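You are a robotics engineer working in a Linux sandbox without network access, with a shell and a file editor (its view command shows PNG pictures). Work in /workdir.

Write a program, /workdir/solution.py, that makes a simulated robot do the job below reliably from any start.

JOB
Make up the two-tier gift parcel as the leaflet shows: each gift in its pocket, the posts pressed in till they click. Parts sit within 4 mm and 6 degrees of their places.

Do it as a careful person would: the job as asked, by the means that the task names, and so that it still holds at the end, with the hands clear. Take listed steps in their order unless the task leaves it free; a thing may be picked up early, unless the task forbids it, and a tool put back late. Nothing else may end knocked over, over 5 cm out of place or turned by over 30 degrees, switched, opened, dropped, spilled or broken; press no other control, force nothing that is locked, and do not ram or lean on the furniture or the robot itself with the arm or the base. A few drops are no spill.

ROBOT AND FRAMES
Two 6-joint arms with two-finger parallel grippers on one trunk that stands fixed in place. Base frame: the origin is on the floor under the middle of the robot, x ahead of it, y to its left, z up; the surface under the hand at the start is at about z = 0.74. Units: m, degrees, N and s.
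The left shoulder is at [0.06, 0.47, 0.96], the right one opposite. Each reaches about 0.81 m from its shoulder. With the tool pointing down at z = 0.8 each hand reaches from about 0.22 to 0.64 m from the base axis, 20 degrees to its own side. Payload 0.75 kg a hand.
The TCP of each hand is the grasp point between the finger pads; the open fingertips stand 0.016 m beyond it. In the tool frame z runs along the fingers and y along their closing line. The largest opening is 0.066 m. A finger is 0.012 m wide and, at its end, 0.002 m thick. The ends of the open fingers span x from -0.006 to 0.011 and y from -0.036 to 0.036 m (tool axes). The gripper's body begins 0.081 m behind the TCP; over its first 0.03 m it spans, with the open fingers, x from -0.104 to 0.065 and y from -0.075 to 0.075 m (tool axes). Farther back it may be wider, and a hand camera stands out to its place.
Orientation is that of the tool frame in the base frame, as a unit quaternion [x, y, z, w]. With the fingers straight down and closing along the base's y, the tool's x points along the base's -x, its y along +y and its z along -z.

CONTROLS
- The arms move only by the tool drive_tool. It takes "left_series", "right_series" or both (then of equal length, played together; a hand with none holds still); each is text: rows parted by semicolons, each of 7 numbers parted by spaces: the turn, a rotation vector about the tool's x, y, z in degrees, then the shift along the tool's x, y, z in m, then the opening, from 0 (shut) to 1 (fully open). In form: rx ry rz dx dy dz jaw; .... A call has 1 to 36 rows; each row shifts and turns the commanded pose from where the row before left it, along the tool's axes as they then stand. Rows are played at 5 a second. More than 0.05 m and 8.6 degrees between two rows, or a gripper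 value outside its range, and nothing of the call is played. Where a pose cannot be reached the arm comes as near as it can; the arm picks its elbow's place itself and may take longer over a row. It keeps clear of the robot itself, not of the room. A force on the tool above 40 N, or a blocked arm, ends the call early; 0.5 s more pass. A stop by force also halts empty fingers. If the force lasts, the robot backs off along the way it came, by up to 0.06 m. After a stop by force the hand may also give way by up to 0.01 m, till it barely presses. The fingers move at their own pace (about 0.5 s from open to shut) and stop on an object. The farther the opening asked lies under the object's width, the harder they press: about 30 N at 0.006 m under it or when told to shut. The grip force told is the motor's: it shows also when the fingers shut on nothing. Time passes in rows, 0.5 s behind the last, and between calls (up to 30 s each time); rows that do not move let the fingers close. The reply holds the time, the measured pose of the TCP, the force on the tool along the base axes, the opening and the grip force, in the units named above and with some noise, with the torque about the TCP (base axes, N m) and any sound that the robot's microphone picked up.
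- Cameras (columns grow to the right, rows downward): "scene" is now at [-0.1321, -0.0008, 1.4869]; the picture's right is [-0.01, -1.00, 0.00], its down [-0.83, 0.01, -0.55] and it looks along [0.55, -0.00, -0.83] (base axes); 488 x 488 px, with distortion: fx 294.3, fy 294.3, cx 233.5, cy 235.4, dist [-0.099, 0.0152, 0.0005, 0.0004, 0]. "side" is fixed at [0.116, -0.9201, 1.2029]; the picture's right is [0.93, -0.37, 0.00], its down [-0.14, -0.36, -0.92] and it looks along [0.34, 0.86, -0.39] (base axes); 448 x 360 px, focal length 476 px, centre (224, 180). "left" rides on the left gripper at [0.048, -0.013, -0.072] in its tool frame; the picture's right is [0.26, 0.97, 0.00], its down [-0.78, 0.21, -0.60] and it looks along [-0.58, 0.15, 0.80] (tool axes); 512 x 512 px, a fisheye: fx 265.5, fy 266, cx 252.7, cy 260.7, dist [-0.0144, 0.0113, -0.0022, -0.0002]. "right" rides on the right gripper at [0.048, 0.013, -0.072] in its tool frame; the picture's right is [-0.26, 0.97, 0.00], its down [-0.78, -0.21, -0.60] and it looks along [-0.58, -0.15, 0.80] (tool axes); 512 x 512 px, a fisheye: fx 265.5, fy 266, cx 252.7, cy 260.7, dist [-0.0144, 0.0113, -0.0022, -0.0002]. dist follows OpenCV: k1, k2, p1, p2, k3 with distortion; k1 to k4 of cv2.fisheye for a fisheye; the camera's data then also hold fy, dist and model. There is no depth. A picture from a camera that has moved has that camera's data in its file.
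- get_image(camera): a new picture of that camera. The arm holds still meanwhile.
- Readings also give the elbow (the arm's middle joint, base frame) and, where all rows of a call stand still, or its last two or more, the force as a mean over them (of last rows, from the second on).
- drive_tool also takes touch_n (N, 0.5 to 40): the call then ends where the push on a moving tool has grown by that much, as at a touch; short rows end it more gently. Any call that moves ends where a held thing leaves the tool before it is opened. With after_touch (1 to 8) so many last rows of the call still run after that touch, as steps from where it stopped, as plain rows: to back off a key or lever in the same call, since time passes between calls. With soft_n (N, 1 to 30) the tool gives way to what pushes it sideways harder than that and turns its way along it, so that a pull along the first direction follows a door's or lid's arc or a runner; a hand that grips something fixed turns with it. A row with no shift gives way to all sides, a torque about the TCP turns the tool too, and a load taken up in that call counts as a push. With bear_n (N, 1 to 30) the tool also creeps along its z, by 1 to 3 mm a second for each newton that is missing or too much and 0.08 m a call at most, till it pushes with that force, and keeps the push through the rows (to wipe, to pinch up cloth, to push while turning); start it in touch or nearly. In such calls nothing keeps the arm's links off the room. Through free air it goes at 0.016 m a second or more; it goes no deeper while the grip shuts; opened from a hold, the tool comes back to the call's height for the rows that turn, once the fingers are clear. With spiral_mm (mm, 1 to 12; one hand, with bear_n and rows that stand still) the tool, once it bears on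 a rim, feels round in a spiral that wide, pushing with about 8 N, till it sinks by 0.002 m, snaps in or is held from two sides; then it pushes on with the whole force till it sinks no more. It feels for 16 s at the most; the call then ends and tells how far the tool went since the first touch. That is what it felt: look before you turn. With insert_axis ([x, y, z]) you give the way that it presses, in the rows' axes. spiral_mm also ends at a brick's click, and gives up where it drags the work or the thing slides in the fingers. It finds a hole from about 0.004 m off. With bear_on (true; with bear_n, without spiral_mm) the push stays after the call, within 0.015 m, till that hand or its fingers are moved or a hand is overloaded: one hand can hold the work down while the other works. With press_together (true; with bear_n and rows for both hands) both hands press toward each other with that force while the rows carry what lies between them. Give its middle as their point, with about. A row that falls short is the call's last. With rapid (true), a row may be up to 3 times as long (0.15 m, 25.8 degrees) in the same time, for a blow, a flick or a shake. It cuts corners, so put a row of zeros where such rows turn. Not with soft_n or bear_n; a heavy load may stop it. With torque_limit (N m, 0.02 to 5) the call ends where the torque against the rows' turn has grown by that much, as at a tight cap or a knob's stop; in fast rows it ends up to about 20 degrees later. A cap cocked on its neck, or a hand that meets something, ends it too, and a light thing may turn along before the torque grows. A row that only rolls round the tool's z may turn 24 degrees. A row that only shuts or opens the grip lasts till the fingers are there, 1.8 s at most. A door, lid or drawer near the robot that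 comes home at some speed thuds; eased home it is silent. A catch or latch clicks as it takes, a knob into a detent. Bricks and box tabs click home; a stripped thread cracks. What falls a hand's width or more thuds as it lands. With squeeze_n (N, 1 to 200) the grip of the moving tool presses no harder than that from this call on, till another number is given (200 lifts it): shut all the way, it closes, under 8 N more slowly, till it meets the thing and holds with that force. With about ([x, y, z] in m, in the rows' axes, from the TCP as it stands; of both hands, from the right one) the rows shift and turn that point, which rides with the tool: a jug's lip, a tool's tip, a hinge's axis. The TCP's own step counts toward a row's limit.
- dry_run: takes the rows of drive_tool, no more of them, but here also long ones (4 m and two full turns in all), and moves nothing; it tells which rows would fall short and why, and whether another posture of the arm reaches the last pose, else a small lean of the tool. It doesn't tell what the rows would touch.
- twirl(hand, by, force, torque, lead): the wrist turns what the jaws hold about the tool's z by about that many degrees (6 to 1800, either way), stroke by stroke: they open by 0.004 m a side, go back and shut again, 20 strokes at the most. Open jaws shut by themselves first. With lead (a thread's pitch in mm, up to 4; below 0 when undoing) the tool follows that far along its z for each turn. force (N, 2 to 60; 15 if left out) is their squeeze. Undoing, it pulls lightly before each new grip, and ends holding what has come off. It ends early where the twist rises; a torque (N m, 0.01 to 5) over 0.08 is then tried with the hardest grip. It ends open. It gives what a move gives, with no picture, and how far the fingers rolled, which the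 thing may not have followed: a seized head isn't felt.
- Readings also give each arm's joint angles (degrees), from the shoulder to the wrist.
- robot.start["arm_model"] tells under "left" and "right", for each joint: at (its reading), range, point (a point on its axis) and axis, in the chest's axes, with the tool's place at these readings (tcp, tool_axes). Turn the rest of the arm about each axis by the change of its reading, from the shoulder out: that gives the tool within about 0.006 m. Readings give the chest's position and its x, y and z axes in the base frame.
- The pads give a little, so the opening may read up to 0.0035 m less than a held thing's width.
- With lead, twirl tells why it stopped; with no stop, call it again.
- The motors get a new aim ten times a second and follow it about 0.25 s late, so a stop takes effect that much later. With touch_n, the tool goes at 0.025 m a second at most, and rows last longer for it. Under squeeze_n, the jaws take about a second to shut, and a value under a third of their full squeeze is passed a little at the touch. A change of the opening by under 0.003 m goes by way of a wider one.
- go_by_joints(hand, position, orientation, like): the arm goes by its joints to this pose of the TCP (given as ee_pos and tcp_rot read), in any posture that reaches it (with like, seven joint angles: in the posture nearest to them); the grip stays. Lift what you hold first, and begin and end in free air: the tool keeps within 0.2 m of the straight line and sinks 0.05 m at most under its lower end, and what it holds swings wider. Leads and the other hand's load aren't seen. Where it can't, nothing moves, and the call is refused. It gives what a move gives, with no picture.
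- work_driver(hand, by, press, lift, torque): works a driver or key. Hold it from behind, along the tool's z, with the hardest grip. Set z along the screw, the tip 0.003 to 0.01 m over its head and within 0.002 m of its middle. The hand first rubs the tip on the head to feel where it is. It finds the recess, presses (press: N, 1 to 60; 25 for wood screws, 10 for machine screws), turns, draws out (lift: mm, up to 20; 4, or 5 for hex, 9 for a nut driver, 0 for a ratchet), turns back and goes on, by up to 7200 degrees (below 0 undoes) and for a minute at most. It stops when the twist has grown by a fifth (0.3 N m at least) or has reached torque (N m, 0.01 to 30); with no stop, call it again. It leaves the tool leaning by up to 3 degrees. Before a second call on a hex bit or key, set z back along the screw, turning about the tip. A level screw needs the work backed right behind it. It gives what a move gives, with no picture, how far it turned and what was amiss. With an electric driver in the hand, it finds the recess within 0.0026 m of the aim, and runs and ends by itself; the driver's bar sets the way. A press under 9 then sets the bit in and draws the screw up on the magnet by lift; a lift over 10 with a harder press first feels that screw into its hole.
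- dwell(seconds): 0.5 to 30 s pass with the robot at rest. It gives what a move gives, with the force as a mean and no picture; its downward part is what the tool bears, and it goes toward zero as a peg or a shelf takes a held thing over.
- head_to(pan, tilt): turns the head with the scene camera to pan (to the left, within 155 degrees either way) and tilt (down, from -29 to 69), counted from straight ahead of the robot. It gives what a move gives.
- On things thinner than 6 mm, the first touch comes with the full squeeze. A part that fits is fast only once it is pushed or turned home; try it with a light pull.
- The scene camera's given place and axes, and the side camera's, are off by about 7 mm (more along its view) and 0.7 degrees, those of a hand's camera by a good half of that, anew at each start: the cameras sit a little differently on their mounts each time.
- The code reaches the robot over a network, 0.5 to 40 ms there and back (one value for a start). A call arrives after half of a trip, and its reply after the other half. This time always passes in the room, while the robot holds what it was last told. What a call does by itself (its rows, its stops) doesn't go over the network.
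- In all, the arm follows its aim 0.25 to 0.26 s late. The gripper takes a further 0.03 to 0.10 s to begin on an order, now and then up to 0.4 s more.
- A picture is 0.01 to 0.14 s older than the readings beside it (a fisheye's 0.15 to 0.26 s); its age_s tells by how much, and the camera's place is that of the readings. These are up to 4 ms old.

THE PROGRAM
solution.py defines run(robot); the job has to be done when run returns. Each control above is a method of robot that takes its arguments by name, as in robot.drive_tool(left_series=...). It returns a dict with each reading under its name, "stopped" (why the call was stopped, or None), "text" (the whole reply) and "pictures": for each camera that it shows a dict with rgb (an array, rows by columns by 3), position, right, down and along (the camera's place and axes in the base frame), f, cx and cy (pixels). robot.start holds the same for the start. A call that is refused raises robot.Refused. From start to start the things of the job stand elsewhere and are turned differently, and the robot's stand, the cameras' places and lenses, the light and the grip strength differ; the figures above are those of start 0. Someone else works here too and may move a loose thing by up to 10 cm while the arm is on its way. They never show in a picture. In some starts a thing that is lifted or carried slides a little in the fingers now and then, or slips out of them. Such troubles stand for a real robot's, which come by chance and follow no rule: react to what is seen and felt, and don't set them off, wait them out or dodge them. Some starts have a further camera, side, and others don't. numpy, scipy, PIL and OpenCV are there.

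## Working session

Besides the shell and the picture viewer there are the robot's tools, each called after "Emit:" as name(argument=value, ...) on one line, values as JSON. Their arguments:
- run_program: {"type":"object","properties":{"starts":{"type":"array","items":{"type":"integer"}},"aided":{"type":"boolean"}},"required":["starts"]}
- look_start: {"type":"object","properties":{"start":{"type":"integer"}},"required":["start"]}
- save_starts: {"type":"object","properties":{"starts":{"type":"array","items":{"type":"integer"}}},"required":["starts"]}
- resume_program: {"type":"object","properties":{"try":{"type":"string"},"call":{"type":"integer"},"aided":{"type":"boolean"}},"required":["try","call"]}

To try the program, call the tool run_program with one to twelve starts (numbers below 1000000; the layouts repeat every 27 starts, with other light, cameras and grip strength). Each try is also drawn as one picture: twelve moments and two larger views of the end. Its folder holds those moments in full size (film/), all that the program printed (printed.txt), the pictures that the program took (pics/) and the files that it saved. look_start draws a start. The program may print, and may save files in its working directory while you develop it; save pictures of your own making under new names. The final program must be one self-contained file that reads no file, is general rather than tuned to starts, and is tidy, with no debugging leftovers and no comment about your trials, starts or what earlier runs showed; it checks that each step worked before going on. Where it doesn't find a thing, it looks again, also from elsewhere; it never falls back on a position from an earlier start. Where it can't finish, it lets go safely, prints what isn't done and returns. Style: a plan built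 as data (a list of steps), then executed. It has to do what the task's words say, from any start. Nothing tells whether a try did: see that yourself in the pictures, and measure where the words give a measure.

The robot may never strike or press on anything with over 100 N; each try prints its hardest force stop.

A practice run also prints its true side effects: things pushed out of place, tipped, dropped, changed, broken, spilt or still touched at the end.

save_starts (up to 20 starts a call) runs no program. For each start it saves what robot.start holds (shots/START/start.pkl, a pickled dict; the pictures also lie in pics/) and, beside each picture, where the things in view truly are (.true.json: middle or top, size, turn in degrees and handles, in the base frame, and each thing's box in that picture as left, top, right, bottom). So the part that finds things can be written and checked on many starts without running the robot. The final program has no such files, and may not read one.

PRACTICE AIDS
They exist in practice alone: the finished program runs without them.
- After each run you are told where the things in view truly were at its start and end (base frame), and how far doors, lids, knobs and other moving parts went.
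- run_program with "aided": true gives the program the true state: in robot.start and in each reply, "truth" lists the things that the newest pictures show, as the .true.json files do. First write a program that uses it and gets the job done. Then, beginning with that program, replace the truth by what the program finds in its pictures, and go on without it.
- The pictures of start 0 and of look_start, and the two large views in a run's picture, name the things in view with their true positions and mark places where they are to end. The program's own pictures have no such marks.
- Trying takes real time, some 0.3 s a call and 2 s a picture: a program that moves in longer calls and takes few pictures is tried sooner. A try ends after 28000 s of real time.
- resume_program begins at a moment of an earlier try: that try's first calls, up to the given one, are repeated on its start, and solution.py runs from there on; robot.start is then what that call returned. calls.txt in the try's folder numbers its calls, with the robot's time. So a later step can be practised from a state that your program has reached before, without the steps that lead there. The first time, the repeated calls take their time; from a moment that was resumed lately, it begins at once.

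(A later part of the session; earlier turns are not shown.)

```bash
cd /workdir/dev; cat src/d_arm.py
```

```text
# ---------------------------------------------------------------- arms

UPPER_ARM = np.array([0.06, 0.0, 0.3])
FOREARM = 0.3
HAND = 0.2
FULL_REACH = 0.599
OPENING = 0.066
JOINT_RANGES = np.array([[-95, -60, 0, -130, 13, -163], [95, 67.5, 150, 130, 118, 163]])
# By how much the command must lead each joint to keep it turning down (first row) or up, and
# what each metre of the arm's extension and each newton of load add to that.
LEADS = np.array([[-0.12, -0.7, -0.9, -0.22, -0.38, -0.3], [0.12, 0.35, 0.1, 0.22, 0.35, 0.3]])
LEADS_BY_EXTENSION = np.array([[0, -3.6, 0, 0, 0, 0], [0, -1.15, 0, 0, 0, 0]])
LEADS_BY_LOAD = np.array([[0, -0.26, -0.07, 0, 0, 0], [0, -0.08, -0.05, 0, 0, 0]])
SHOULDERS = {"left": np.array([0.06, 0.47, 0.96]), "right": np.array([0.06, -0.47, 0.96])}
PARKED = {"left": np.array([5.0, -20, 105, 0, 90, 0]), "right": np.array([-5.0, -20, 105, 0, 90, 0])}
HOME = 4.5 * MM     # a part that stops less than this above its goal has found its way in
TOUCH = 5.0     # newtons: a push that the joints' friction cannot feign


def chain(joints):
    """The tool's pose as seen from the shoulder."""
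    q = np.moveaxis(joints, -1, 0)
    return (turn("z", q[0]) @ turn("y", q[1]) @ shift(*UPPER_ARM) @ turn("y", q[2]) @ shift(z=FOREARM)
            @ turn("z", q[3]) @ turn("y", q[4]) @ turn("z", q[5]) @ shift(z=HAND))


def unchain(pose):
    wrist, upper = pose[..., :3, 3] - HAND * pose[..., :3, 2], norm(UPPER_ARM)
    crook = np.arctan2(UPPER_ARM[0], UPPER_ARM[2])
    bend = np.arccos(np.clip((norm(wrist) ** 2 - upper ** 2 - FOREARM ** 2) / (2 * upper * FOREARM), -1, 1))
    rise = np.arctan2(norm(wrist[..., :2]), wrist[..., 2])
    rise = rise - np.arctan2(FOREARM * np.sin(bend), upper + FOREARM * np.cos(bend))
    q1, q2, q3 = heading(wrist), np.degrees(rise - crook), np.degrees(bend + crook)
    hand = turn("y", -q2 - q3) @ turn("z", -q1) @ pose
    roll = np.degrees(np.arctan2(hand[..., 2, 1], -hand[..., 2, 0]))
    return np.stack([q1, q2, q3, heading(hand[..., :3, 2]), lean(hand), roll], axis=-1)


def camera_pose(picture):
    pose = shift(*picture["position"])
    pose[:3, :3] = Rotation.from_matrix(np.c_[picture["right"], picture["down"], picture["along"]]).as_matrix()
    return pose


class Link:
    """The robot, with its newest readings."""

    def __init__(self, robot):
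        self.robot, self.reply, self.clicks = robot, robot.start, 0

    def call(self, control, **arguments):
        try:
            self.reply = getattr(self.robot, control)(**arguments)
        except self.robot.Refused as refusal:
            raise Trouble(f"{control} was refused: {refusal}") from refusal
        self.clicks += any(line.startswith("heard") and ("snap" in line or "click" in line)
                           for line in self.reply["text"].splitlines())

    def picture(self, camera):
        return self.robot.get_image(camera=camera)["pictures"][camera]


class Arm:
    """One arm: its calibration, and motion that allows for joint friction.

    Joint angles are those that the motors read; poses are true ones unless called told or aim.
    """

    def __init__(self, link, side):
        self.link, self.side, self.shoulder = link, side, SHOULDERS[side]
        self.base = self.told_base = shift(*self.shoulder)
        self.mount = self.told_mount = inverse(self.told_pose) @ camera_pose(self.reply["pictures"][side])
        self.flange = np.eye(4)
        self.balance = 1.0              # gains that undo the camera's colour cast
        self.offsets = np.zeros(6)      # true joint angles less the read ones
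        self.aim = self.told_pose       # the commanded pose
        self.aim_known = False
        self.jaw = 1.0
        self.load = None                # the part in the hand
        self.held_width = 0.0
        self.learnt_leads = LEADS.copy()

    def forward(self, joints):
        return self.base @ chain(joints + self.offsets) @ self.flange

    def solve(self, pose):
        return unchain(inverse(self.base) @ pose @ inverse(self.flange)) - self.offsets

    def told_joints(self, pose):
        return unchain(inverse(self.told_base) @ pose)

    def wrist(self, pose):
        """From the shoulder to the wrist."""
        return carry(pose @ inverse(self.flange), [0, 0, -HAND]) - self.base[:3, 3]

    def reaches(self, pose):
        """Whether the pose lies within reach and well away from joint ends and a straight wrist."""
        joints, wrist = self.solve(pose), self.wrist(pose)
        return ((norm(wrist) < FULL_REACH) & (norm(wrist[..., :2]) > 0.17)
                & (joints == np.clip(joints, *JOINT_RANGES)).all(-1))

    def nearest(self, pose):
        """Joint angles for a pose. A lack of reach is made up by tilting the hand, then by drawing it in."""
        wrist = self.wrist(pose)
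        pivot = shift(*(pose[..., :3, 3] - [0, 0, 0.04]).T) @ turn("z", heading(wrist))
        pose = pivot @ turn("y", -np.clip(np.degrees((norm(wrist) - FULL_REACH) / HAND), 0, 4)) @ inverse(pivot) @ pose
        wrist = self.wrist(pose)
        excess = np.maximum(norm(wrist[..., :2]) - np.sqrt(FULL_REACH ** 2 - wrist[..., 2] ** 2), 0)
        return np.clip(self.solve(shift(*(-unit(wrist[..., :2]).T * excess)) @ pose), *JOINT_RANGES)

    def strain(self, poses):
        """How awkward the poses are for the arm."""
        q = self.solve(poses).T
        return (0.7 * ((180 - lean(poses)) / 50) ** 2 + np.maximum(norm(self.wrist(poses)) - 0.585, 0) / 0.012
                + 0.3 * (q[3] / 90) ** 2 + 0.3 * (q[5] / 160) ** 4
                + np.maximum(22 - q[4], 0) / 12 + np.maximum(q[4] - 112, 0) / 10 + np.maximum(q[1] - 64, 0) / 6)

    def skin(self, joints, opening):
        """Points on the hand, the forearm and the load."""
        poses = self.forward(joints)
        load = [carry(self.load.local, self.load.kind.shell)] if self.load else []
        forearm = self.base @ chain(joints * [1, 1, 1, 0, 0, 0]) @ shift(z=-HAND)
        return np.concatenate([carry(poses, np.vstack([BODY_SKIN, finger_skin(opening), *load])),
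                               carry(forearm, block((-45, 45), (-35, 0, 35), range(-300, 1, 30)))], axis=-2)

    def bodies(self):
        return [(HAND_BODY, self.pose), *fingers_at(self.pose, self.width)]

    @property
    def reply(self):
        return self.link.reply

    @property
    def told_pose(self):
        pose = shift(*self.reply[self.side + "_ee_pos"])
        pose[:3, :3] = Rotation.from_quat(self.reply[self.side + "_tcp_rot"]).as_matrix()
        return pose

    @property
    def joints(self):
        return self.told_joints(self.told_pose)

    @property
    def pose(self):
        return self.forward(self.joints)

    @property
    def lead(self):
        return self.told_joints(self.aim) - self.joints

    @property
    def width(self):
        return self.reply[self.side + "_grip_width"]

    @property
    def holds(self):
        return self.width > 0.5 * self.held_width

    @property
    def push(self):
        return self.reply[self.side + "_force"][2]

    def play(self, commands, rests=0, **options):
        """Plays commanded joint angles as rows."""
        rows, poses, aim = [], [], self.aim
        for goal in self.told_base @ chain(np.reshape(commands, (-1, 6))):
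            step = untwist(inverse(aim) @ goal)
            count = int(max(norm(step[:3]) / 0.048, np.degrees(norm(step[3:])) / 8.3)) + 1
            for left in range(count, 0, -1):
                step = untwist(inverse(aim) @ goal) / left
                row = np.r_[np.degrees(step[3:]).round(1), step[:3].round(4)]
                aim = aim @ twist(np.r_[row[3:], np.radians(row[:3])])
                rows.append(row)
                poses.append(aim)
        rows += [np.zeros(6)] * rests
        poses += [aim] * rests
        for start in range(0, len(rows), 36):
            series = ";".join(" ".join(f"{value:.4f}" for value in (*row, self.jaw)) for row in rows[start:start + 36])
            self.link.call("drive_tool", **{self.side + "_series": series}, **options)
            self.aim = poses[start:start + 36][-1]
            if options or self.reply["stopped"] or "out of reach" in self.reply["text"]:
                self.aim, self.aim_known = self.told_pose, False
                if not options:
                    raise Trouble(self.reply["stopped"] or f"the {self.side} arm fell short")
            if self.load and not self.holds:
                raise Trouble(f"the {self.load.kind.name} has slipped out of the fingers")

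    def leads(self, joints):
        """The leads at which the joints turn down, and up."""
        weight = self.load.kind.weight if self.load else 0.0
        return self.learnt_leads + LEADS_BY_EXTENSION * norm(chain(joints)[:2, 3]) + LEADS_BY_LOAD * weight

    def follow(self, path, rests=0, learn=False):
        """Moves through joint angles, the command leading each joint by its friction."""
        lead, last, way, commands = np.clip(self.lead, *self.leads(self.joints)), self.joints, np.zeros(6), []
        for joints in path:
            moves = abs(joints - last) > 0.04
            way = np.where(moves, np.sign(joints - last), way)
            last = np.where(moves, joints, last)
            lead = np.select([way < 0, way > 0], self.leads(joints), lead)
            commands.append(joints + lead)
        self.play(commands, rests)
        if learn:
            ran = (path[-1] - path[len(path) // 2]) * way > 0.4
            self.learnt_leads += 0.15 * np.clip(self.lead - lead, -0.6, 0.6) * ran * [way < 0, way > 0]

    def slide(self, *goals, step=10 * MM, swivel=4.0, rests=0, learn=False):
        """Moves the tool along straight lines, by at most a step and a swivel in each row."""
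        poses = [self.pose]
        for goal in goals:
            count = max(norm(goal[:3, 3] - poses[-1][:3, 3]) / step, angle_between(goal, poses[-1]) / swivel)
            poses += list(between(poses[-1], goal, int(count) + 1))
        self.follow(self.nearest(np.array(poses[1:])), rests, learn)

    def poise(self, goal, depth):
        """Brings the load to just above the rim behind which its goal lies, the shoulder going down."""
        entry = self.nearest(shift(z=depth) @ goal @ inverse(self.load.local))
        entry[1] -= np.degrees(12 * MM / norm((goal[:3, 3] - self.shoulder)[:2]))
        self.follow(np.r_[np.linspace(self.joints, entry - [0, 0.3, 0, 0, 0, 0], 5)[1:], [entry]], rests=1)

    def land(self, goal, depth, push=TOUCH):
        """Lowers the load to its goal, which lies a depth below a rim, till it meets the push.

        The shoulder lowers it, while the other joints trim the point at which it will meet the rim.
        Where it bears on the rim, it is eased off and set a little aside. Tells how far above the goal it has stopped.
        """
        corners = carry(goal, self.load.kind.corners) - goal[:3, 3]
        home = shift(z=corners[:, 2].min()) @ goal
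        foot = self.load.local @ inverse(goal) @ home
        half_length = norm(corners[:, :2]).max() if self.load.kind.turns else 0.0
        weights = np.array([1, 1, 0, 0.01, 0.01, half_length]) / (0.1 * MM)
        reluctance, patience = np.diag([3.0, 1.0, 6.0, 2.5, 1.0, 1.0]), 8
        nudges = np.r_[np.zeros((1, 6)), np.c_[ring(0.8 * MM, 5), ring(0.007, 5)[:, [2, 2, 1]]][[0, 2, 4, 1, 3]]]
        for _ in range(90):
            feet = self.forward(self.joints + np.r_[np.zeros((1, 6)), 0.1 * np.eye(6)]) @ foot
            errors = np.c_[feet[:, :3, 3] - home[:3, 3], untwist(feet @ inverse(home))[:, 3:]]
            error, slopes = errors[0], (errors[1:] - errors[0]).T / 0.1
            height, arc = error[2] - depth, slopes[:, 1] / slopes[2, 1]
            astray = error - arc * max(height, 0) - nudges[0]
            trace('   land h%.1f'%(height*1e3),astray[:2]*1e3,np.degrees(astray[3:]),'F',self.reply[self.side+'_force'],self.lead[1:3])  #D
            if error[2] < -8 * MM:
                break
            if self.push > push - self.load.kind.weight:
                if not depth or error[2] < HOME or len(nudges) == 1:
                    break
                trace('  peck h%.1f'%(height*1e3),error[:2]*1e3,'%.1f'%np.degrees(error[5]))  #D
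                self.follow(self.joints + np.outer([2, 3, 3, 2], [0, MM / slopes[2, 1], 0, 0, 0, 0]))
                nudges, patience = nudges[1:], 6
                continue
            wait = depth > 0 and 0 < height < 4 * MM and norm(astray * weights) > 5.5 and patience > 0
            patience -= wait
            step = 0.0 if wait else 2 * MM if height > -3 * MM else 3 * MM
            weighted = (slopes - np.outer(arc, slopes[2])).T * weights
            wanted = -0.6 * astray if height > -3 * MM else arc * step - 0.15 * astray
            change = np.linalg.solve(weighted @ weighted.T + reluctance ** 2, weighted @ (wanted * weights))
            change[1] = max(-(step + slopes[2] @ change) / slopes[2, 1], 0)
            self.play(self.told_joints(self.aim) + change)
        return error[2]

    def anchor(self):
        """Gives the arm an absolute command, so that its aim is known exactly. Needs free air."""
        if not self.aim_known:
            aim = self.told_pose
            self.link.call("go_by_joints", hand=self.side, position=self.reply[self.side + "_ee_pos"],
                           orientation=self.reply[self.side + "_tcp_rot"])
            self.aim, self.aim_known = aim, True

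    def set_jaw(self, width, rests=2):
        self.jaw = float(np.clip(width / OPENING, 0, 1))
        self.play([], rests)
```

```bash
cd /workdir/dev; cat src/e_vision.py src/f_kinds.py
```

```text
# ---------------------------------------------------------------- pictures

GAMMA = 2.2
ERRING_ALIKE = 12       # so many neighbouring edge points share their error
VIEW_DOUBT = spread(2.5, 2.5, 1.5, 0.4, 0.4, 0.5)


def across(profiles):
    """The change of light over two pixels along profiles sampled every half pixel, in grey levels."""
    light = profiles ** GAMMA
    return (light[:, 4:] - light[:, :-4]) / (GAMMA * (profiles.mean(1, keepdims=True) + 10) ** (GAMMA - 1))


def greenness(rgb):
    red, green, blue = np.moveaxis(rgb, -1, 0)
    return np.clip(((green - red) / (green + 10) - 0.1) / 0.12, 0, 1) * (green > blue)


def sample(image, pixels):
    flat = pixels.reshape(-1, 2).astype(np.float32)
    padded = np.pad(flat, ((0, 1024 - len(flat) % 1024), (0, 0))).reshape(-1, 1024, 2)
    values = cv2.remap(image, padded, None, cv2.INTER_LINEAR).reshape(-1, *image.shape[2:])
    return values[:len(flat)].reshape(pixels.shape[:-1] + image.shape[2:]).astype(np.float32)


class View:
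    """A picture and the place of its camera."""

    def __init__(self, picture, arm=None):
        light = cv2.GaussianBlur(picture["rgb"].astype(np.float32) ** GAMMA, (0, 0), 0.6)
        self.rgb = np.round(light ** (1 / GAMMA)).astype(np.uint8)
        self.focal = np.array([picture["f"], picture.get("fy", picture["f"])])
        self.centre = np.array([picture["cx"], picture["cy"]])
        self.bend = picture.get("dist", np.zeros(4))
        self.fisheye = picture.get("model") == "fisheye"
        self.pose, self.tool, self.balance = camera_pose(picture), None, 1.0
        if arm:
            self.joints, self.width = arm.told_joints(self.pose @ inverse(arm.told_mount)), arm.width
            self.attach(arm)
        self.maps = {}

    def open(self):
        """1 for the pixels that show the room and not the camera's own hand."""
        mask = np.uint8(self.frames(np.dstack(np.indices(self.rgb.shape[:2])[::-1])))
        for solid, pose in self.own_hand()[1:]:
            for index in range(len(solid.pieces)):
                pixels = self.project(carry(pose, solid.points[solid.piece == index]))
                cv2.fillConvexPoly(mask, cv2.convexHull(np.int32(pixels)), 0)
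        return cv2.erode(mask, np.ones((7, 7)))

    def painted(self, paint, printed=False):
        """From 0 to 255, how much each pixel looks like the paint, or like print on it."""
        if (paint, printed) not in self.maps:
            like = np.uint8(likeness(self.rgb, paint, self.balance) * 255)
            brush = cv2.getStructuringElement(cv2.MORPH_ELLIPSE, (19, 19))
            self.maps[paint, printed] = cv2.morphologyEx(cv2.morphologyEx(like, cv2.MORPH_OPEN, np.ones((3, 3))), cv2.MORPH_CLOSE, brush) if printed else like
        return self.maps[paint, printed]

    def attach(self, arm):
        """Places the camera by the arm's calibration."""
        self.tool = arm.forward(self.joints)
        self.pose, self.balance = self.tool @ arm.mount, arm.balance

    def moved(self, change):
        view = copy.copy(self)
        view.tool, view.pose = change @ self.tool, change @ self.pose
        return view

    @property
    def eye(self):
        return self.pose[:3, 3]

    def project(self, points):
        local = (points - self.eye) @ self.pose[:3, :3]
        aside = np.hypot(local[..., 0], local[..., 1]) + 1e-12
        angle = np.arctan2(aside, local[..., 2])
        radius = np.minimum(angle, 1.6) if self.fisheye else np.tan(np.minimum(angle, 1.0))
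        terms = self.bend[3::-1] if self.fisheye else self.bend[1::-1]
        radius = radius * np.polyval([*terms, 1.0], radius ** 2)
        return local[..., :2] * (radius / aside)[..., None] * self.focal + self.centre

    def frames(self, pixels):
        inside = ((pixels > 3) & (pixels < np.array(self.rgb.shape[1::-1]) - 4)).all(-1)
        return inside & (norm((pixels - self.centre) / self.focal) < 1.04) if self.fisheye else inside

    def own_hand(self):
        """The pieces of the hand that carries the camera, with their poses."""
        return [] if self.tool is None else [(RAIL, self.tool), *fingers_at(self.tool, self.width)]

    def sees(self, points, bodies):
        seen = self.frames(self.project(points))
        seen[seen] = ~hidden(self.eye, points[seen], bodies)
        return seen


@dataclass
class Fit:
    pose: np.ndarray
    information: np.ndarray     # about a twist at the pose's origin, along the axes that the fit was given
    matched: int                # edge points that lie where the pose puts them
    expected: int               # edge points in sight
    views: list                 # as placed by the landmarks

    @property
    def quality(self):
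        return self.matched / (self.expected + 10)


def find_edges(view, shape, pose, reach, bodies):
    """Seeks the shape's outline near where the pose puts it: model points, pixels, normals and weights."""
    points, tangents, outward, kinds = shape.outline(carry(inverse(pose), view.eye))
    seen = view.sees(carry(pose, points), bodies)
    points, tangents, outward, kinds = points[seen], tangents[seen], outward[seen], kinds[seen]
    pixels, along, out = view.project(carry(pose, np.array([points, points + 1e-4 * tangents, points + 1e-4 * outward])))
    normals = unit((along - pixels)[:, ::-1] * [-1, 1])
    normals *= np.sign(((out - pixels) * normals).sum(1))[:, None]
    steps = np.arange(-reach - 3, reach + 3.1, 0.5)
    strength, trust = shape.contrast(view, sample(view.rgb, pixels[:, None] + normals[:, None] * steps[:, None]), kinds)
    before, middle, after, steps = strength[:, 3:-5], strength[:, 4:-4], strength[:, 5:-3], steps[6:-6]
    merit = (middle >= before) * (middle >= after) * (middle > 6) * np.sqrt(abs(middle)) * trust[:, 4:-4]
    best = np.arange(len(points)), (merit * np.exp(-0.3 * (steps / reach) ** 2)).argmax(1)
    curve = np.minimum(before[best] - 2 * middle[best] + after[best], -1e-6)
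    away = steps[best[1]] + 0.25 * (before[best] - after[best]) / curve
    weights = np.clip(merit[best] / 4, 0, 1)
    return points, pixels + normals * np.where(weights > 0, away, 0)[:, None], normals, weights


def linearise(view, shape, pose, frame, reach, bodies):
    """For each edge point in sight: its weight, its miss in pixels, and how a twist in the frame moves it."""
    others = [body for body in bodies if body[0] is not shape or norm((body[1] - pose)[:3, 3]) > 0.025]
    points, found, normals, weights = find_edges(view, shape, pose, reach, others)
    places = carry(pose, points)
    moved = (view.project(places + np.r_[np.zeros((1, 3)), frame[:3, :3].T * 1e-5][:, None]) * normals).sum(-1)
    slope = (moved[1:] - moved[0]).T / 1e-5
    return weights, (found * normals).sum(1) - moved[0], np.c_[slope, np.cross((places - frame[:3, 3]) @ frame[:3, :3], slope)]


def fit(shape, guess, views, doubt, reaches=(7, 4, 2, 2), bodies=(), axes=np.eye(4), landmarks=()):
    """Fits a pose to the edges in the views. The guess is off by about `doubt` along the given axes.

    Further unknowns are by how many pixels light and blur swell the outline and, where there are
    landmarks (shapes at known poses), how far each view is off.
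    """
    frame = axes.copy()
    frame[:3, 3] = guess[:3, 3]
    firmness = ERRING_ALIKE / np.r_[doubt, shape.SWELL, np.tile(VIEW_DOUBT, len(views) if landmarks else 0)] ** 2
    change, pose, drifts = np.zeros(len(firmness)), guess, [np.eye(4)] * len(views)
    for reach in reaches:
        rows = []
        for (index, view), (each, place) in itertools.product(enumerate(views), [(shape, pose), *landmarks]):
            weights, misses, slope = linearise(view, each, drifts[index] @ place, frame, reach, [*bodies, *view.own_hand()])
            slopes = np.zeros((len(slope), len(change)))
            slopes[:, :7] = np.c_[slope, np.ones(len(slope))] * (place is pose)
            if landmarks:
                slopes[:, 7 + 6 * index:13 + 6 * index] = slope
            rows.append((weights, misses, slopes))
        (weights, misses, slopes), step = map(np.concatenate, zip(*rows)), np.zeros(len(change))
        for scale in reach / np.array([1.5, 2, 3, 4, 4, 4]):
            left = misses - slopes @ step
            weighted = slopes.T * weights / (0.25 + 0.25 * (left / scale) ** 2)
            information = weighted @ slopes
            step = np.linalg.solve(information + np.diag(firmness), weighted @ misses - change * firmness)
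        change = change + step
        pose = frame @ twist(change[:6]) @ inverse(frame) @ guess
        drifts = [frame @ twist(drift) @ inverse(frame) for drift in change[7:].reshape(-1, 6)] or drifts
    own = slopes[:, 6] > 0
    fit.note = (int(((weights > 0.25) & (abs(left) < 1.2) & ~own).sum()), int((~own).sum()), *(change[7:].reshape(-1,6)[:,:3]*1e3).round(1))  #D
    return Fit(pose, information[:6, :6], int(((weights > 0.25) & (abs(left) < 1.2) & own).sum()), int(own.sum()),
               [view.moved(inverse(drift)) for view, drift in zip(views, drifts)] if landmarks else views)

# ---------------------------------------------------------------- the kinds of parts

# Ranges of hue, saturation and value, each with how much it counts.
PAINTS = {
    "green": [((54, 132), (0.2, 0.56), (0.1, 1.1), 1), ((60, 118), (0.25, 0.7), (0.1, 1.1), 1)],
    "brown": [((12, 24), (0.26, 0.8), (0.06, 0.75), 1), ((14, 32), (0.52, 0.82), (0.06, 0.4), 1)],
    "purple": [((-105, -38), (0.17, 0.7), (0.06, 1.1), 1), ((-105, 8), (0.15, 0.55), (0.08, 0.5), 0.8)],
    "blue": [((-160, -110), (0.12, 0.9), (0.1, 1.1), 1)],
    "pink": [((-40, -3), (0.12, 0.56), (0.22, 1.1), 1), ((-40, 16), (0.15, 0.54), (0.22, 1.1), 0.8)],
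    "orange": [((19, 32), (0.62, 1.1), (0.28, 1.1), 1), ((19, 40), (0.48, 1.1), (0.9, 1.1), 0.9)],
    "red": [((-8, 15), (0.56, 1.1), (0.1, 1.1), 1), ((-6, 6), (0.3, 1.1), (0.45, 1.1), 0.9)],
    "yellow": [((32, 62), (0.68, 1.1), (0.2, 1.1), 1), ((37, 62), (0.4, 1.1), (0.8, 1.1), 1)],
    "cream": [((0, 70), (-0.1, 0.35), (0.3, 1.1), 1)],
    "gold": [((36, 65), (0.38, 0.78), (0.3, 1.1), 1), ((42, 65), (0.2, 0.78), (0.6, 1.1), 1)],
    "wine": [((-3, 18), (0.42, 0.9), (0.1, 1.1), 1)],
    "bamboo": [((31, 46), (0.48, 0.74), (0.16, 1.1), 1), ((38, 52), (0.42, 0.72), (0.5, 1.1), 1)],
    "cane": [((28, 40), (0.47, 0.68), (0.25, 1.1), 1), ((28, 50), (0.38, 0.68), (0.7, 1.1), 0.7)],
    "wood": [((22, 62), (0.14, 0.56), (0.2, 1.1), 1)],
    "paper": [((-190, 190), (-0.1, 0.15), (0.45, 1.1), 1)],
}
UPRIGHT, ON_FACE, ON_SIDE, ON_HEAD = np.eye(4), turn("x", 90), turn("y", 90), turn("x", 180)
ALL_ROUND = range(-180, 180, 6)


def likeness(rgb, paint, balance=1.0):
    """From 0 to 1, how much colours look like a paint. The balance undoes the camera's cast."""
    flat = np.r_[np.zeros((1, 3)), rgb.reshape(-1, 3)] / 255
    hue, saturation, value = cv2.cvtColor(np.float32([flat * balance]), cv2.COLOR_RGB2HSV)[0].T
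    channels, best = ((hue + 180) % 360 - 180, saturation, np.where(flat[:, 0] > 0.97, 1, np.minimum(value, 1))), 0
    for *ranges, worth in PAINTS[paint]:
        for values, (low, high), softness in zip(channels, ranges, (5, 0.08, 0.08)):
            worth = np.minimum(worth, np.minimum(values - low, high - values) / softness + 0.5)
        best = np.maximum(best, worth)
    return best[1:].reshape(rgb.shape[:-1])


@dataclass(eq=False)
class Grasp:
    pose: np.ndarray        # of the tool, in the part's frame
    width: float
    opening: float
    cost: float


def pinches(width, places, tilts, yaws=(0,), backs=(0,), gap=7, cost=0.0):
    """Grasps at places in a part, tilted about the closing line and drawn back along the fingers."""
    return [Grasp(shift(*np.multiply(place, MM)) @ turn("z", yaw) @ turn("y", 180 - tilt) @ shift(-PAD_MIDDLE, 0, -back * MM),
                  width * MM, min((width + 2 * gap) * MM, OPENING), cost + 0.04 * back)
            for place, tilt, yaw, back in itertools.product(places, tilts, yaws, backs)]


class Kind(Solid):
    """A kind of part, with the ways in which it can rest and be held."""

    def __init__(self, name, pieces, weight, turns, grasps, rests, pitch=3 * MM):
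        super().__init__(*pieces, pitch=pitch)
        self.name, self.weight, self.rests = name, weight, rests
        self.turns = turns          # in how many turns about z it looks the same; 0 if it is round
        self.symmetries = turn("z", np.linspace(0, 360, turns or 24, endpoint=False))
        self.foot = -self.corners[:, 2].min()
        self.grasps = [grasp for grasp in grasps if self.distance(carry(grasp.pose, BODY_SKIN)).min() > 6 * MM]
        self.shell = self.surface(10 * MM)

    def resting(self, rest, place):
        """The pose of a rest with the lowest point at the given place."""
        return shift(*place) @ shift(z=-carry(rest, self.corners)[:, 2].min()) @ rest


class Painted(Kind):
    """A kind of part that is known by the paints of its pieces."""

    SWELL = 0.7

    def __init__(self, name, painted, weight, turns, grasps, rests, bands=(), seal=0.0):
        super().__init__(name, [piece for _, piece in painted], weight, turns, grasps, rests)
        self.paints = np.array([paint for paint, _ in painted])
        self.bands = bands          # rings (radius, z, way) where the first paint gives way to another
        self.seal = seal * MM       # z of the gold seal that marks the top
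        outward = unit(self.one_side + self.other_side)
        exposed = (self.distance(self.points + 0.5 * MM * outward) > 0) & (self.points[:, 2] > (bands[-1][1] * MM if bands else -1))
        self.probes = np.random.default_rng(0).permutation(np.flatnonzero(exposed))[:90]
        edge, outward, share = self.points[self.probes], outward[self.probes], np.linspace(0, 1, len(self.probes))[:, None]
        self.skin = edge - outward * (2 * MM + 0.15 * np.ptp(self.corners, axis=0).min() * share)
        self.halo = edge + outward * (3 * MM + 9 * MM * share)

    def outline(self, eye):
        edges = [super().outline(eye)]
        for radius, z, way in self.bands:
            points = (ring(radius, 32) + [0, 0, z]) * MM
            points = points[(unit(eye - points) * ring(1, 32)).sum(1) > 0.3]
            outward = np.tile([0, 0, way], (len(points), 1))
            edges.append((points, unit(np.cross(points, outward)), outward, np.zeros(len(points), int)))
        return [np.concatenate(column) for column in zip(*edges)]

    def contrast(self, view, profiles, pieces):
        trust = np.zeros((len(profiles), profiles.shape[1] - 4))
        for paint in set(self.paints[pieces]):
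            chosen = self.paints[pieces] == paint
            like = np.pad(cv2.blur(likeness(profiles[chosen], paint, view.balance), (5, 1)), ((0, 0), (4, 4)), "edge")
            trust[chosen] = 0.08 + 0.92 * like[:, :-12] * (1 - 0.7 * like[:, 12:])
        return norm(across(profiles)), trust

    def filling(self, poses, views, bodies=()):
        """For each pose, the share of the part that the views show in its paint, less that of its surroundings."""
        points, shown, total = np.array([carry(poses, self.skin), carry(poses, self.halo)]), 0, 1.0
        sides = [side[self.probes] @ np.swapaxes(poses[..., :3, :3], -1, -2) for side in (self.one_side, self.other_side)]
        for view in views:
            pixels, sight = view.project(points), unit(view.eye - points[0])
            one, other = ((sight * side).sum(-1) for side in sides)
            front = np.maximum(one, other) > -0.3 * (not self.seal)
            weights = [front, front & (np.minimum(one, other) < 0.3 * (not self.seal))] * sample(view.open, pixels)
            if bodies:
                weights = weights * view.sees(points, bodies)
            like = sample(view.painted(self.paints[0], bool(self.seal)), pixels)
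            for paint in set(self.paints) - {self.paints[0]}:
                like[0] = np.maximum(like[0], sample(view.painted(paint), pixels[0]) * (self.paints[self.piece[self.probes]] == paint))
            shown, total = shown + (like * weights).sum(-1) / 255, total + weights.sum(-1)
        inside, around = shown / total
        return inside - 0.8 * around


@dataclass(frozen=True)
class Hollow:
    """A pocket or a hole in a tray; it is round unless it has a second half width."""
    x: float
    y: float
    half_x: float
    half_y: float = 0.0

    @property
    def shows_floor(self):
        return (self.half_y or self.half_x) > 10

    def holds(self, points, margin=0.0):
        away = abs(points[:, :2] / MM - [self.x, self.y])
        if self.half_y:
            return (away < np.add([self.half_x, self.half_y], margin)).all(1)
        return norm(away) < self.half_x + margin

    def rim(self):
        """Points on the rim, and the directions into the hollow."""
        if self.half_y:
            halves, points, inward = np.array([self.half_x, self.half_y, 0]), [], []
            for axis, side in itertools.product((0, 1), (-1, 1)):
                count = int(min(halves[1 - axis] / 2.5, 36))
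                for along in np.linspace(-0.85, 0.85, count) if count > 1 else [0]:
                    points.append(halves * (side * np.eye(3)[axis] + along * np.eye(3)[1 - axis]))
                    inward.append(-side * np.eye(3)[axis])
        else:
            points = ring(self.half_x, 32 if self.shows_floor else 12)
            inward = -unit(points)
        return (np.array(points) + [self.x, self.y, 0]) * MM, np.array(inward)


class Tray(Kind):
    """A rattan tray with a green insert; the origin is the middle of the insert's top."""

    TO_FLOOR, TO_SHADE, TO_RATTAN = range(3)
    SWELL = 0.001

    def __init__(self, name, half_x, half_y, foot, depth, hollows, weight, grasps):
        xs, ys, zs = np.array([half_x, half_x + 7]), np.array([half_y, half_y + 7]), (-foot, 32 - foot)
        super().__init__(name, [block((-half_x, half_x), (-half_y, half_y), (-foot, 0)),
                                *(block(side * xs, (-ys[1], ys[1]), zs) for side in (-1, 1)),
                                *(block((-xs[1], xs[1]), side * ys, zs) for side in (-1, 1))],
                         weight, 1, grasps, [UPRIGHT], pitch=12 * MM)
        self.insert, self.hollows, self.depth = Hollow(0, 0, half_x, half_y), hollows, depth * MM
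        self.rims = {hollow: hollow.rim() for hollow in (self.insert, *hollows)}
        self.skin = block(np.linspace(-half_x, half_x, 5), np.linspace(-half_y, half_y, 4), [3]) * 0.9

    def outline(self, eye):
        def at_height(points, z):
            return points + (eye - points) * ((z - points[:, 2]) / (eye[2] - points[:, 2]))[:, None]

        points, inward = self.rims[self.insert]
        edges = [(points, -inward, self.TO_RATTAN)]
        for hollow in self.hollows:
            points, inward = self.rims[hollow]
            if hollow.shows_floor:
                floor = points - [0, 0, self.depth]
                over_floor = hollow.holds(at_height(points, -self.depth), -1.5)
                over_wall = ((eye - points) * inward).sum(1) > 0.2 * eye[2]
                in_sight = hollow.holds(at_height(floor, 0), -3)
                edges += [(points[over_floor], inward[over_floor], self.TO_FLOOR),
                          (points[over_wall], inward[over_wall], self.TO_SHADE),
                          (floor[in_sight], inward[in_sight], self.TO_FLOOR)]
            else:
                edges.append((points, inward, self.TO_SHADE))
        points, outward = np.vstack([edge[0] for edge in edges]), np.vstack([edge[1] for edge in edges])
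        kinds = np.concatenate([np.full(len(edge[0]), edge[2]) for edge in edges])
        seen = self.insert.holds(at_height(points, 8 * MM), -2.5)
        return points[seen], np.cross(outward[seen], [0, 0, 1]), outward[seen], kinds[seen]

    def contrast(self, view, profiles, kinds):
        change, to_shade = across(profiles), (kinds == self.TO_SHADE)[:, None]
        return (np.where(to_shade, -change[..., 1], change[..., 0]),
                np.where(to_shade, greenness(profiles[:, :-4]), 1.0))

    def pattern(self, eye, pitch):
        """Points in the plane of the insert, with 1 where green is seen and -1 where it is not."""
        xs, ys = (np.arange(-n, n + 1) * pitch for n in (int((self.insert.half_x + 15) * MM / pitch),
                                                         int((self.insert.half_y + 15) * MM / pitch)))
        points = grid(xs, ys, [0.0])
        below = points + (points - eye) * self.depth / eye[2]
        green = self.insert.holds(points)
        for hollow in self.hollows:
            if hollow.shows_floor:
                green &= ~(hollow.holds(points) & hollow.holds(below))
        return points, np.where(green, 1.0, -1.0)

    def filling(self, pose, views, bodies=()):
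        """The share of the insert that the views show green."""
        points, signs = self.pattern(np.array([0, 0, 9.0]), 6 * MM)
        points = carry(pose, points[(signs > 0) & self.insert.holds(points, -12)])
        greens = [greenness(sample(view.rgb, view.project(points)))[view.sees(points, [*bodies, *view.own_hand()])]
                  for view in views]
        return np.concatenate([[0], *greens]).mean()


def carton(name, paint, width, depth, height, weight):
    box, square = block(*np.outer([width, depth, height], [-0.5, 0.5])), width == depth
    places = [(0, 0, height / 2 - 16)]
    grasps = pinches(depth, places, ALL_ROUND, backs=(0, 6, 11))
    if not square:
        grasps += pinches(width, places, ALL_ROUND, (90,), backs=(0, 6, 12), cost=0.8)
        grasps += pinches(depth, [(side * (width / 2 - 13), 0, height / 2 - 14) for side in (-1, 1)],
                          range(-60, 61, 6), cost=1.0)
    return Painted(name, [(paint, box)], weight, 4 if square else 2, grasps,
                   [UPRIGHT, ON_FACE] + [ON_SIDE] * (not square), seal=height / 2)


def jar(name, paint):
    shoulder = np.vstack([drum(21.7, 3, 11, 32), drum(19, 15, 17, 32)[32:]])
    painted = [(paint, drum(20.2, 17, 28, 32)), (paint, shoulder), ("cream", drum(21.9, -16, 3, 32)),
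               (paint, drum(21.5, -28, -16, 32))]
    return Painted(name, painted, 0.9, 0, pinches(44, [(0, 0, 11)], ALL_ROUND), [UPRIGHT, ON_FACE, ON_HEAD],
                   bands=((21.9, 3, -1), (21.9, -16, 1)))


def hoop():
    """The pieces of the arch on both sides of its grip, which is at the origin."""
    angles = np.radians(np.linspace(0, 78, 9))
    spine = np.r_[[[112, 0, -96.5]], np.c_[112 * np.cos(angles), 0 * angles, 50 * np.sin(angles) - 50]] * MM
    slopes = np.r_[0, np.degrees(np.arctan2(112 * np.sin(angles), 50 * np.cos(angles)))]
    rings = carry(shift(*spine.T) @ turn("y", -slopes), ring(4.3, 12) * MM)
    return [("cane", np.vstack(pair) * [side, 1, 1]) for side in (-1, 1) for pair in zip(rings, rings[1:])]


CARTON_POCKETS = [Hollow(x, 35, 29.15, 18.2) for x in (-66, 0, 66)]
JAR_POCKETS = [Hollow(x, -48, 23.15) for x in (-90, -30, 30, 90)]
POST_HOLES = [Hollow(x, y, 5.05) for x in (-112, 112) for y in (7, 63)]
LARGE_TRAY = Tray("large tray", 127.7, 82.9, 21, 16.6, CARTON_POCKETS + JAR_POCKETS + POST_HOLES, 4.7,
                  pinches(7.7, [(-33, 31, 3), (33, 31, 3)], range(-30, 31, 6), (90, 270), gap=8))

SWEET_POCKETS = [Hollow(x, 12, 15.1, 15.1) for x in (-76, -38, 0, 38, 76)]
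PEG_HOLES = [Hollow(x, y, 4.55) for x in (-112, 112) for y in (-28, 28)]
ARCH_HOLES = [Hollow(x, 0, 5.6) for x in (-112, 112)]
SLOT = Hollow(0, -30, 36, 2.4)
SMALL_TRAY = Tray("small tray", 127.8, 45.7, 19, 14.6, SWEET_POCKETS + PEG_HOLES + ARCH_HOLES + [SLOT], 2.7,
                  pinches(45.8, [(0, 12, 4.5)], range(-24, 25, 6), (90, 270))
                  + pinches(49.6, [(0, -28, 4.5)], range(-24, 25, 6), (0, 180)))

TEA = carton("tea carton", "green", 56, 34, 76, 0.5)
COFFEE = carton("coffee carton", "brown", 56, 34, 76, 0.5)
DATES = carton("date carton", "purple", 56, 34, 76, 0.5)
JAM, HONEY = jar("jam jar", "red"), jar("honey jar", "yellow")
BLUE, PINK, ORANGE = (carton(paint + " sweet carton", paint, 28, 28, 54, 0.2) for paint in ("blue", "pink", "orange"))
GIFTS = (TEA, COFFEE, DATES, JAM, HONEY, BLUE, PINK, ORANGE)
POST = Painted("post", [("bamboo", drum(6.5, -38, 40.5)), ("bamboo", drum(3.5, 40.5, 65)), ("bamboo", drum(4.3, -52, -38))],
               0.1, 0, pinches(13, [(0, 0, 30)], range(-132, 133, 6), gap=6), [UPRIGHT, ON_FACE])
SIGN = Painted("sign", [("wine", block((-35, 35), (-1.5, 1.5), (-23, 23)))], 0.1, 2,
               pinches(3, [(0, 0, 15)], range(-60, 61, 6), backs=(0, 5), gap=6), [UPRIGHT, ON_FACE])
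ARCH = Painted("arch", [("gold", carry(ON_SIDE, drum(7.5, -24, 24)))] + hoop(), 0.3, 2,
               pinches(13, [(0, 0, 0)], range(-60, 61, 6), gap=9), [UPRIGHT, ON_FACE])
```

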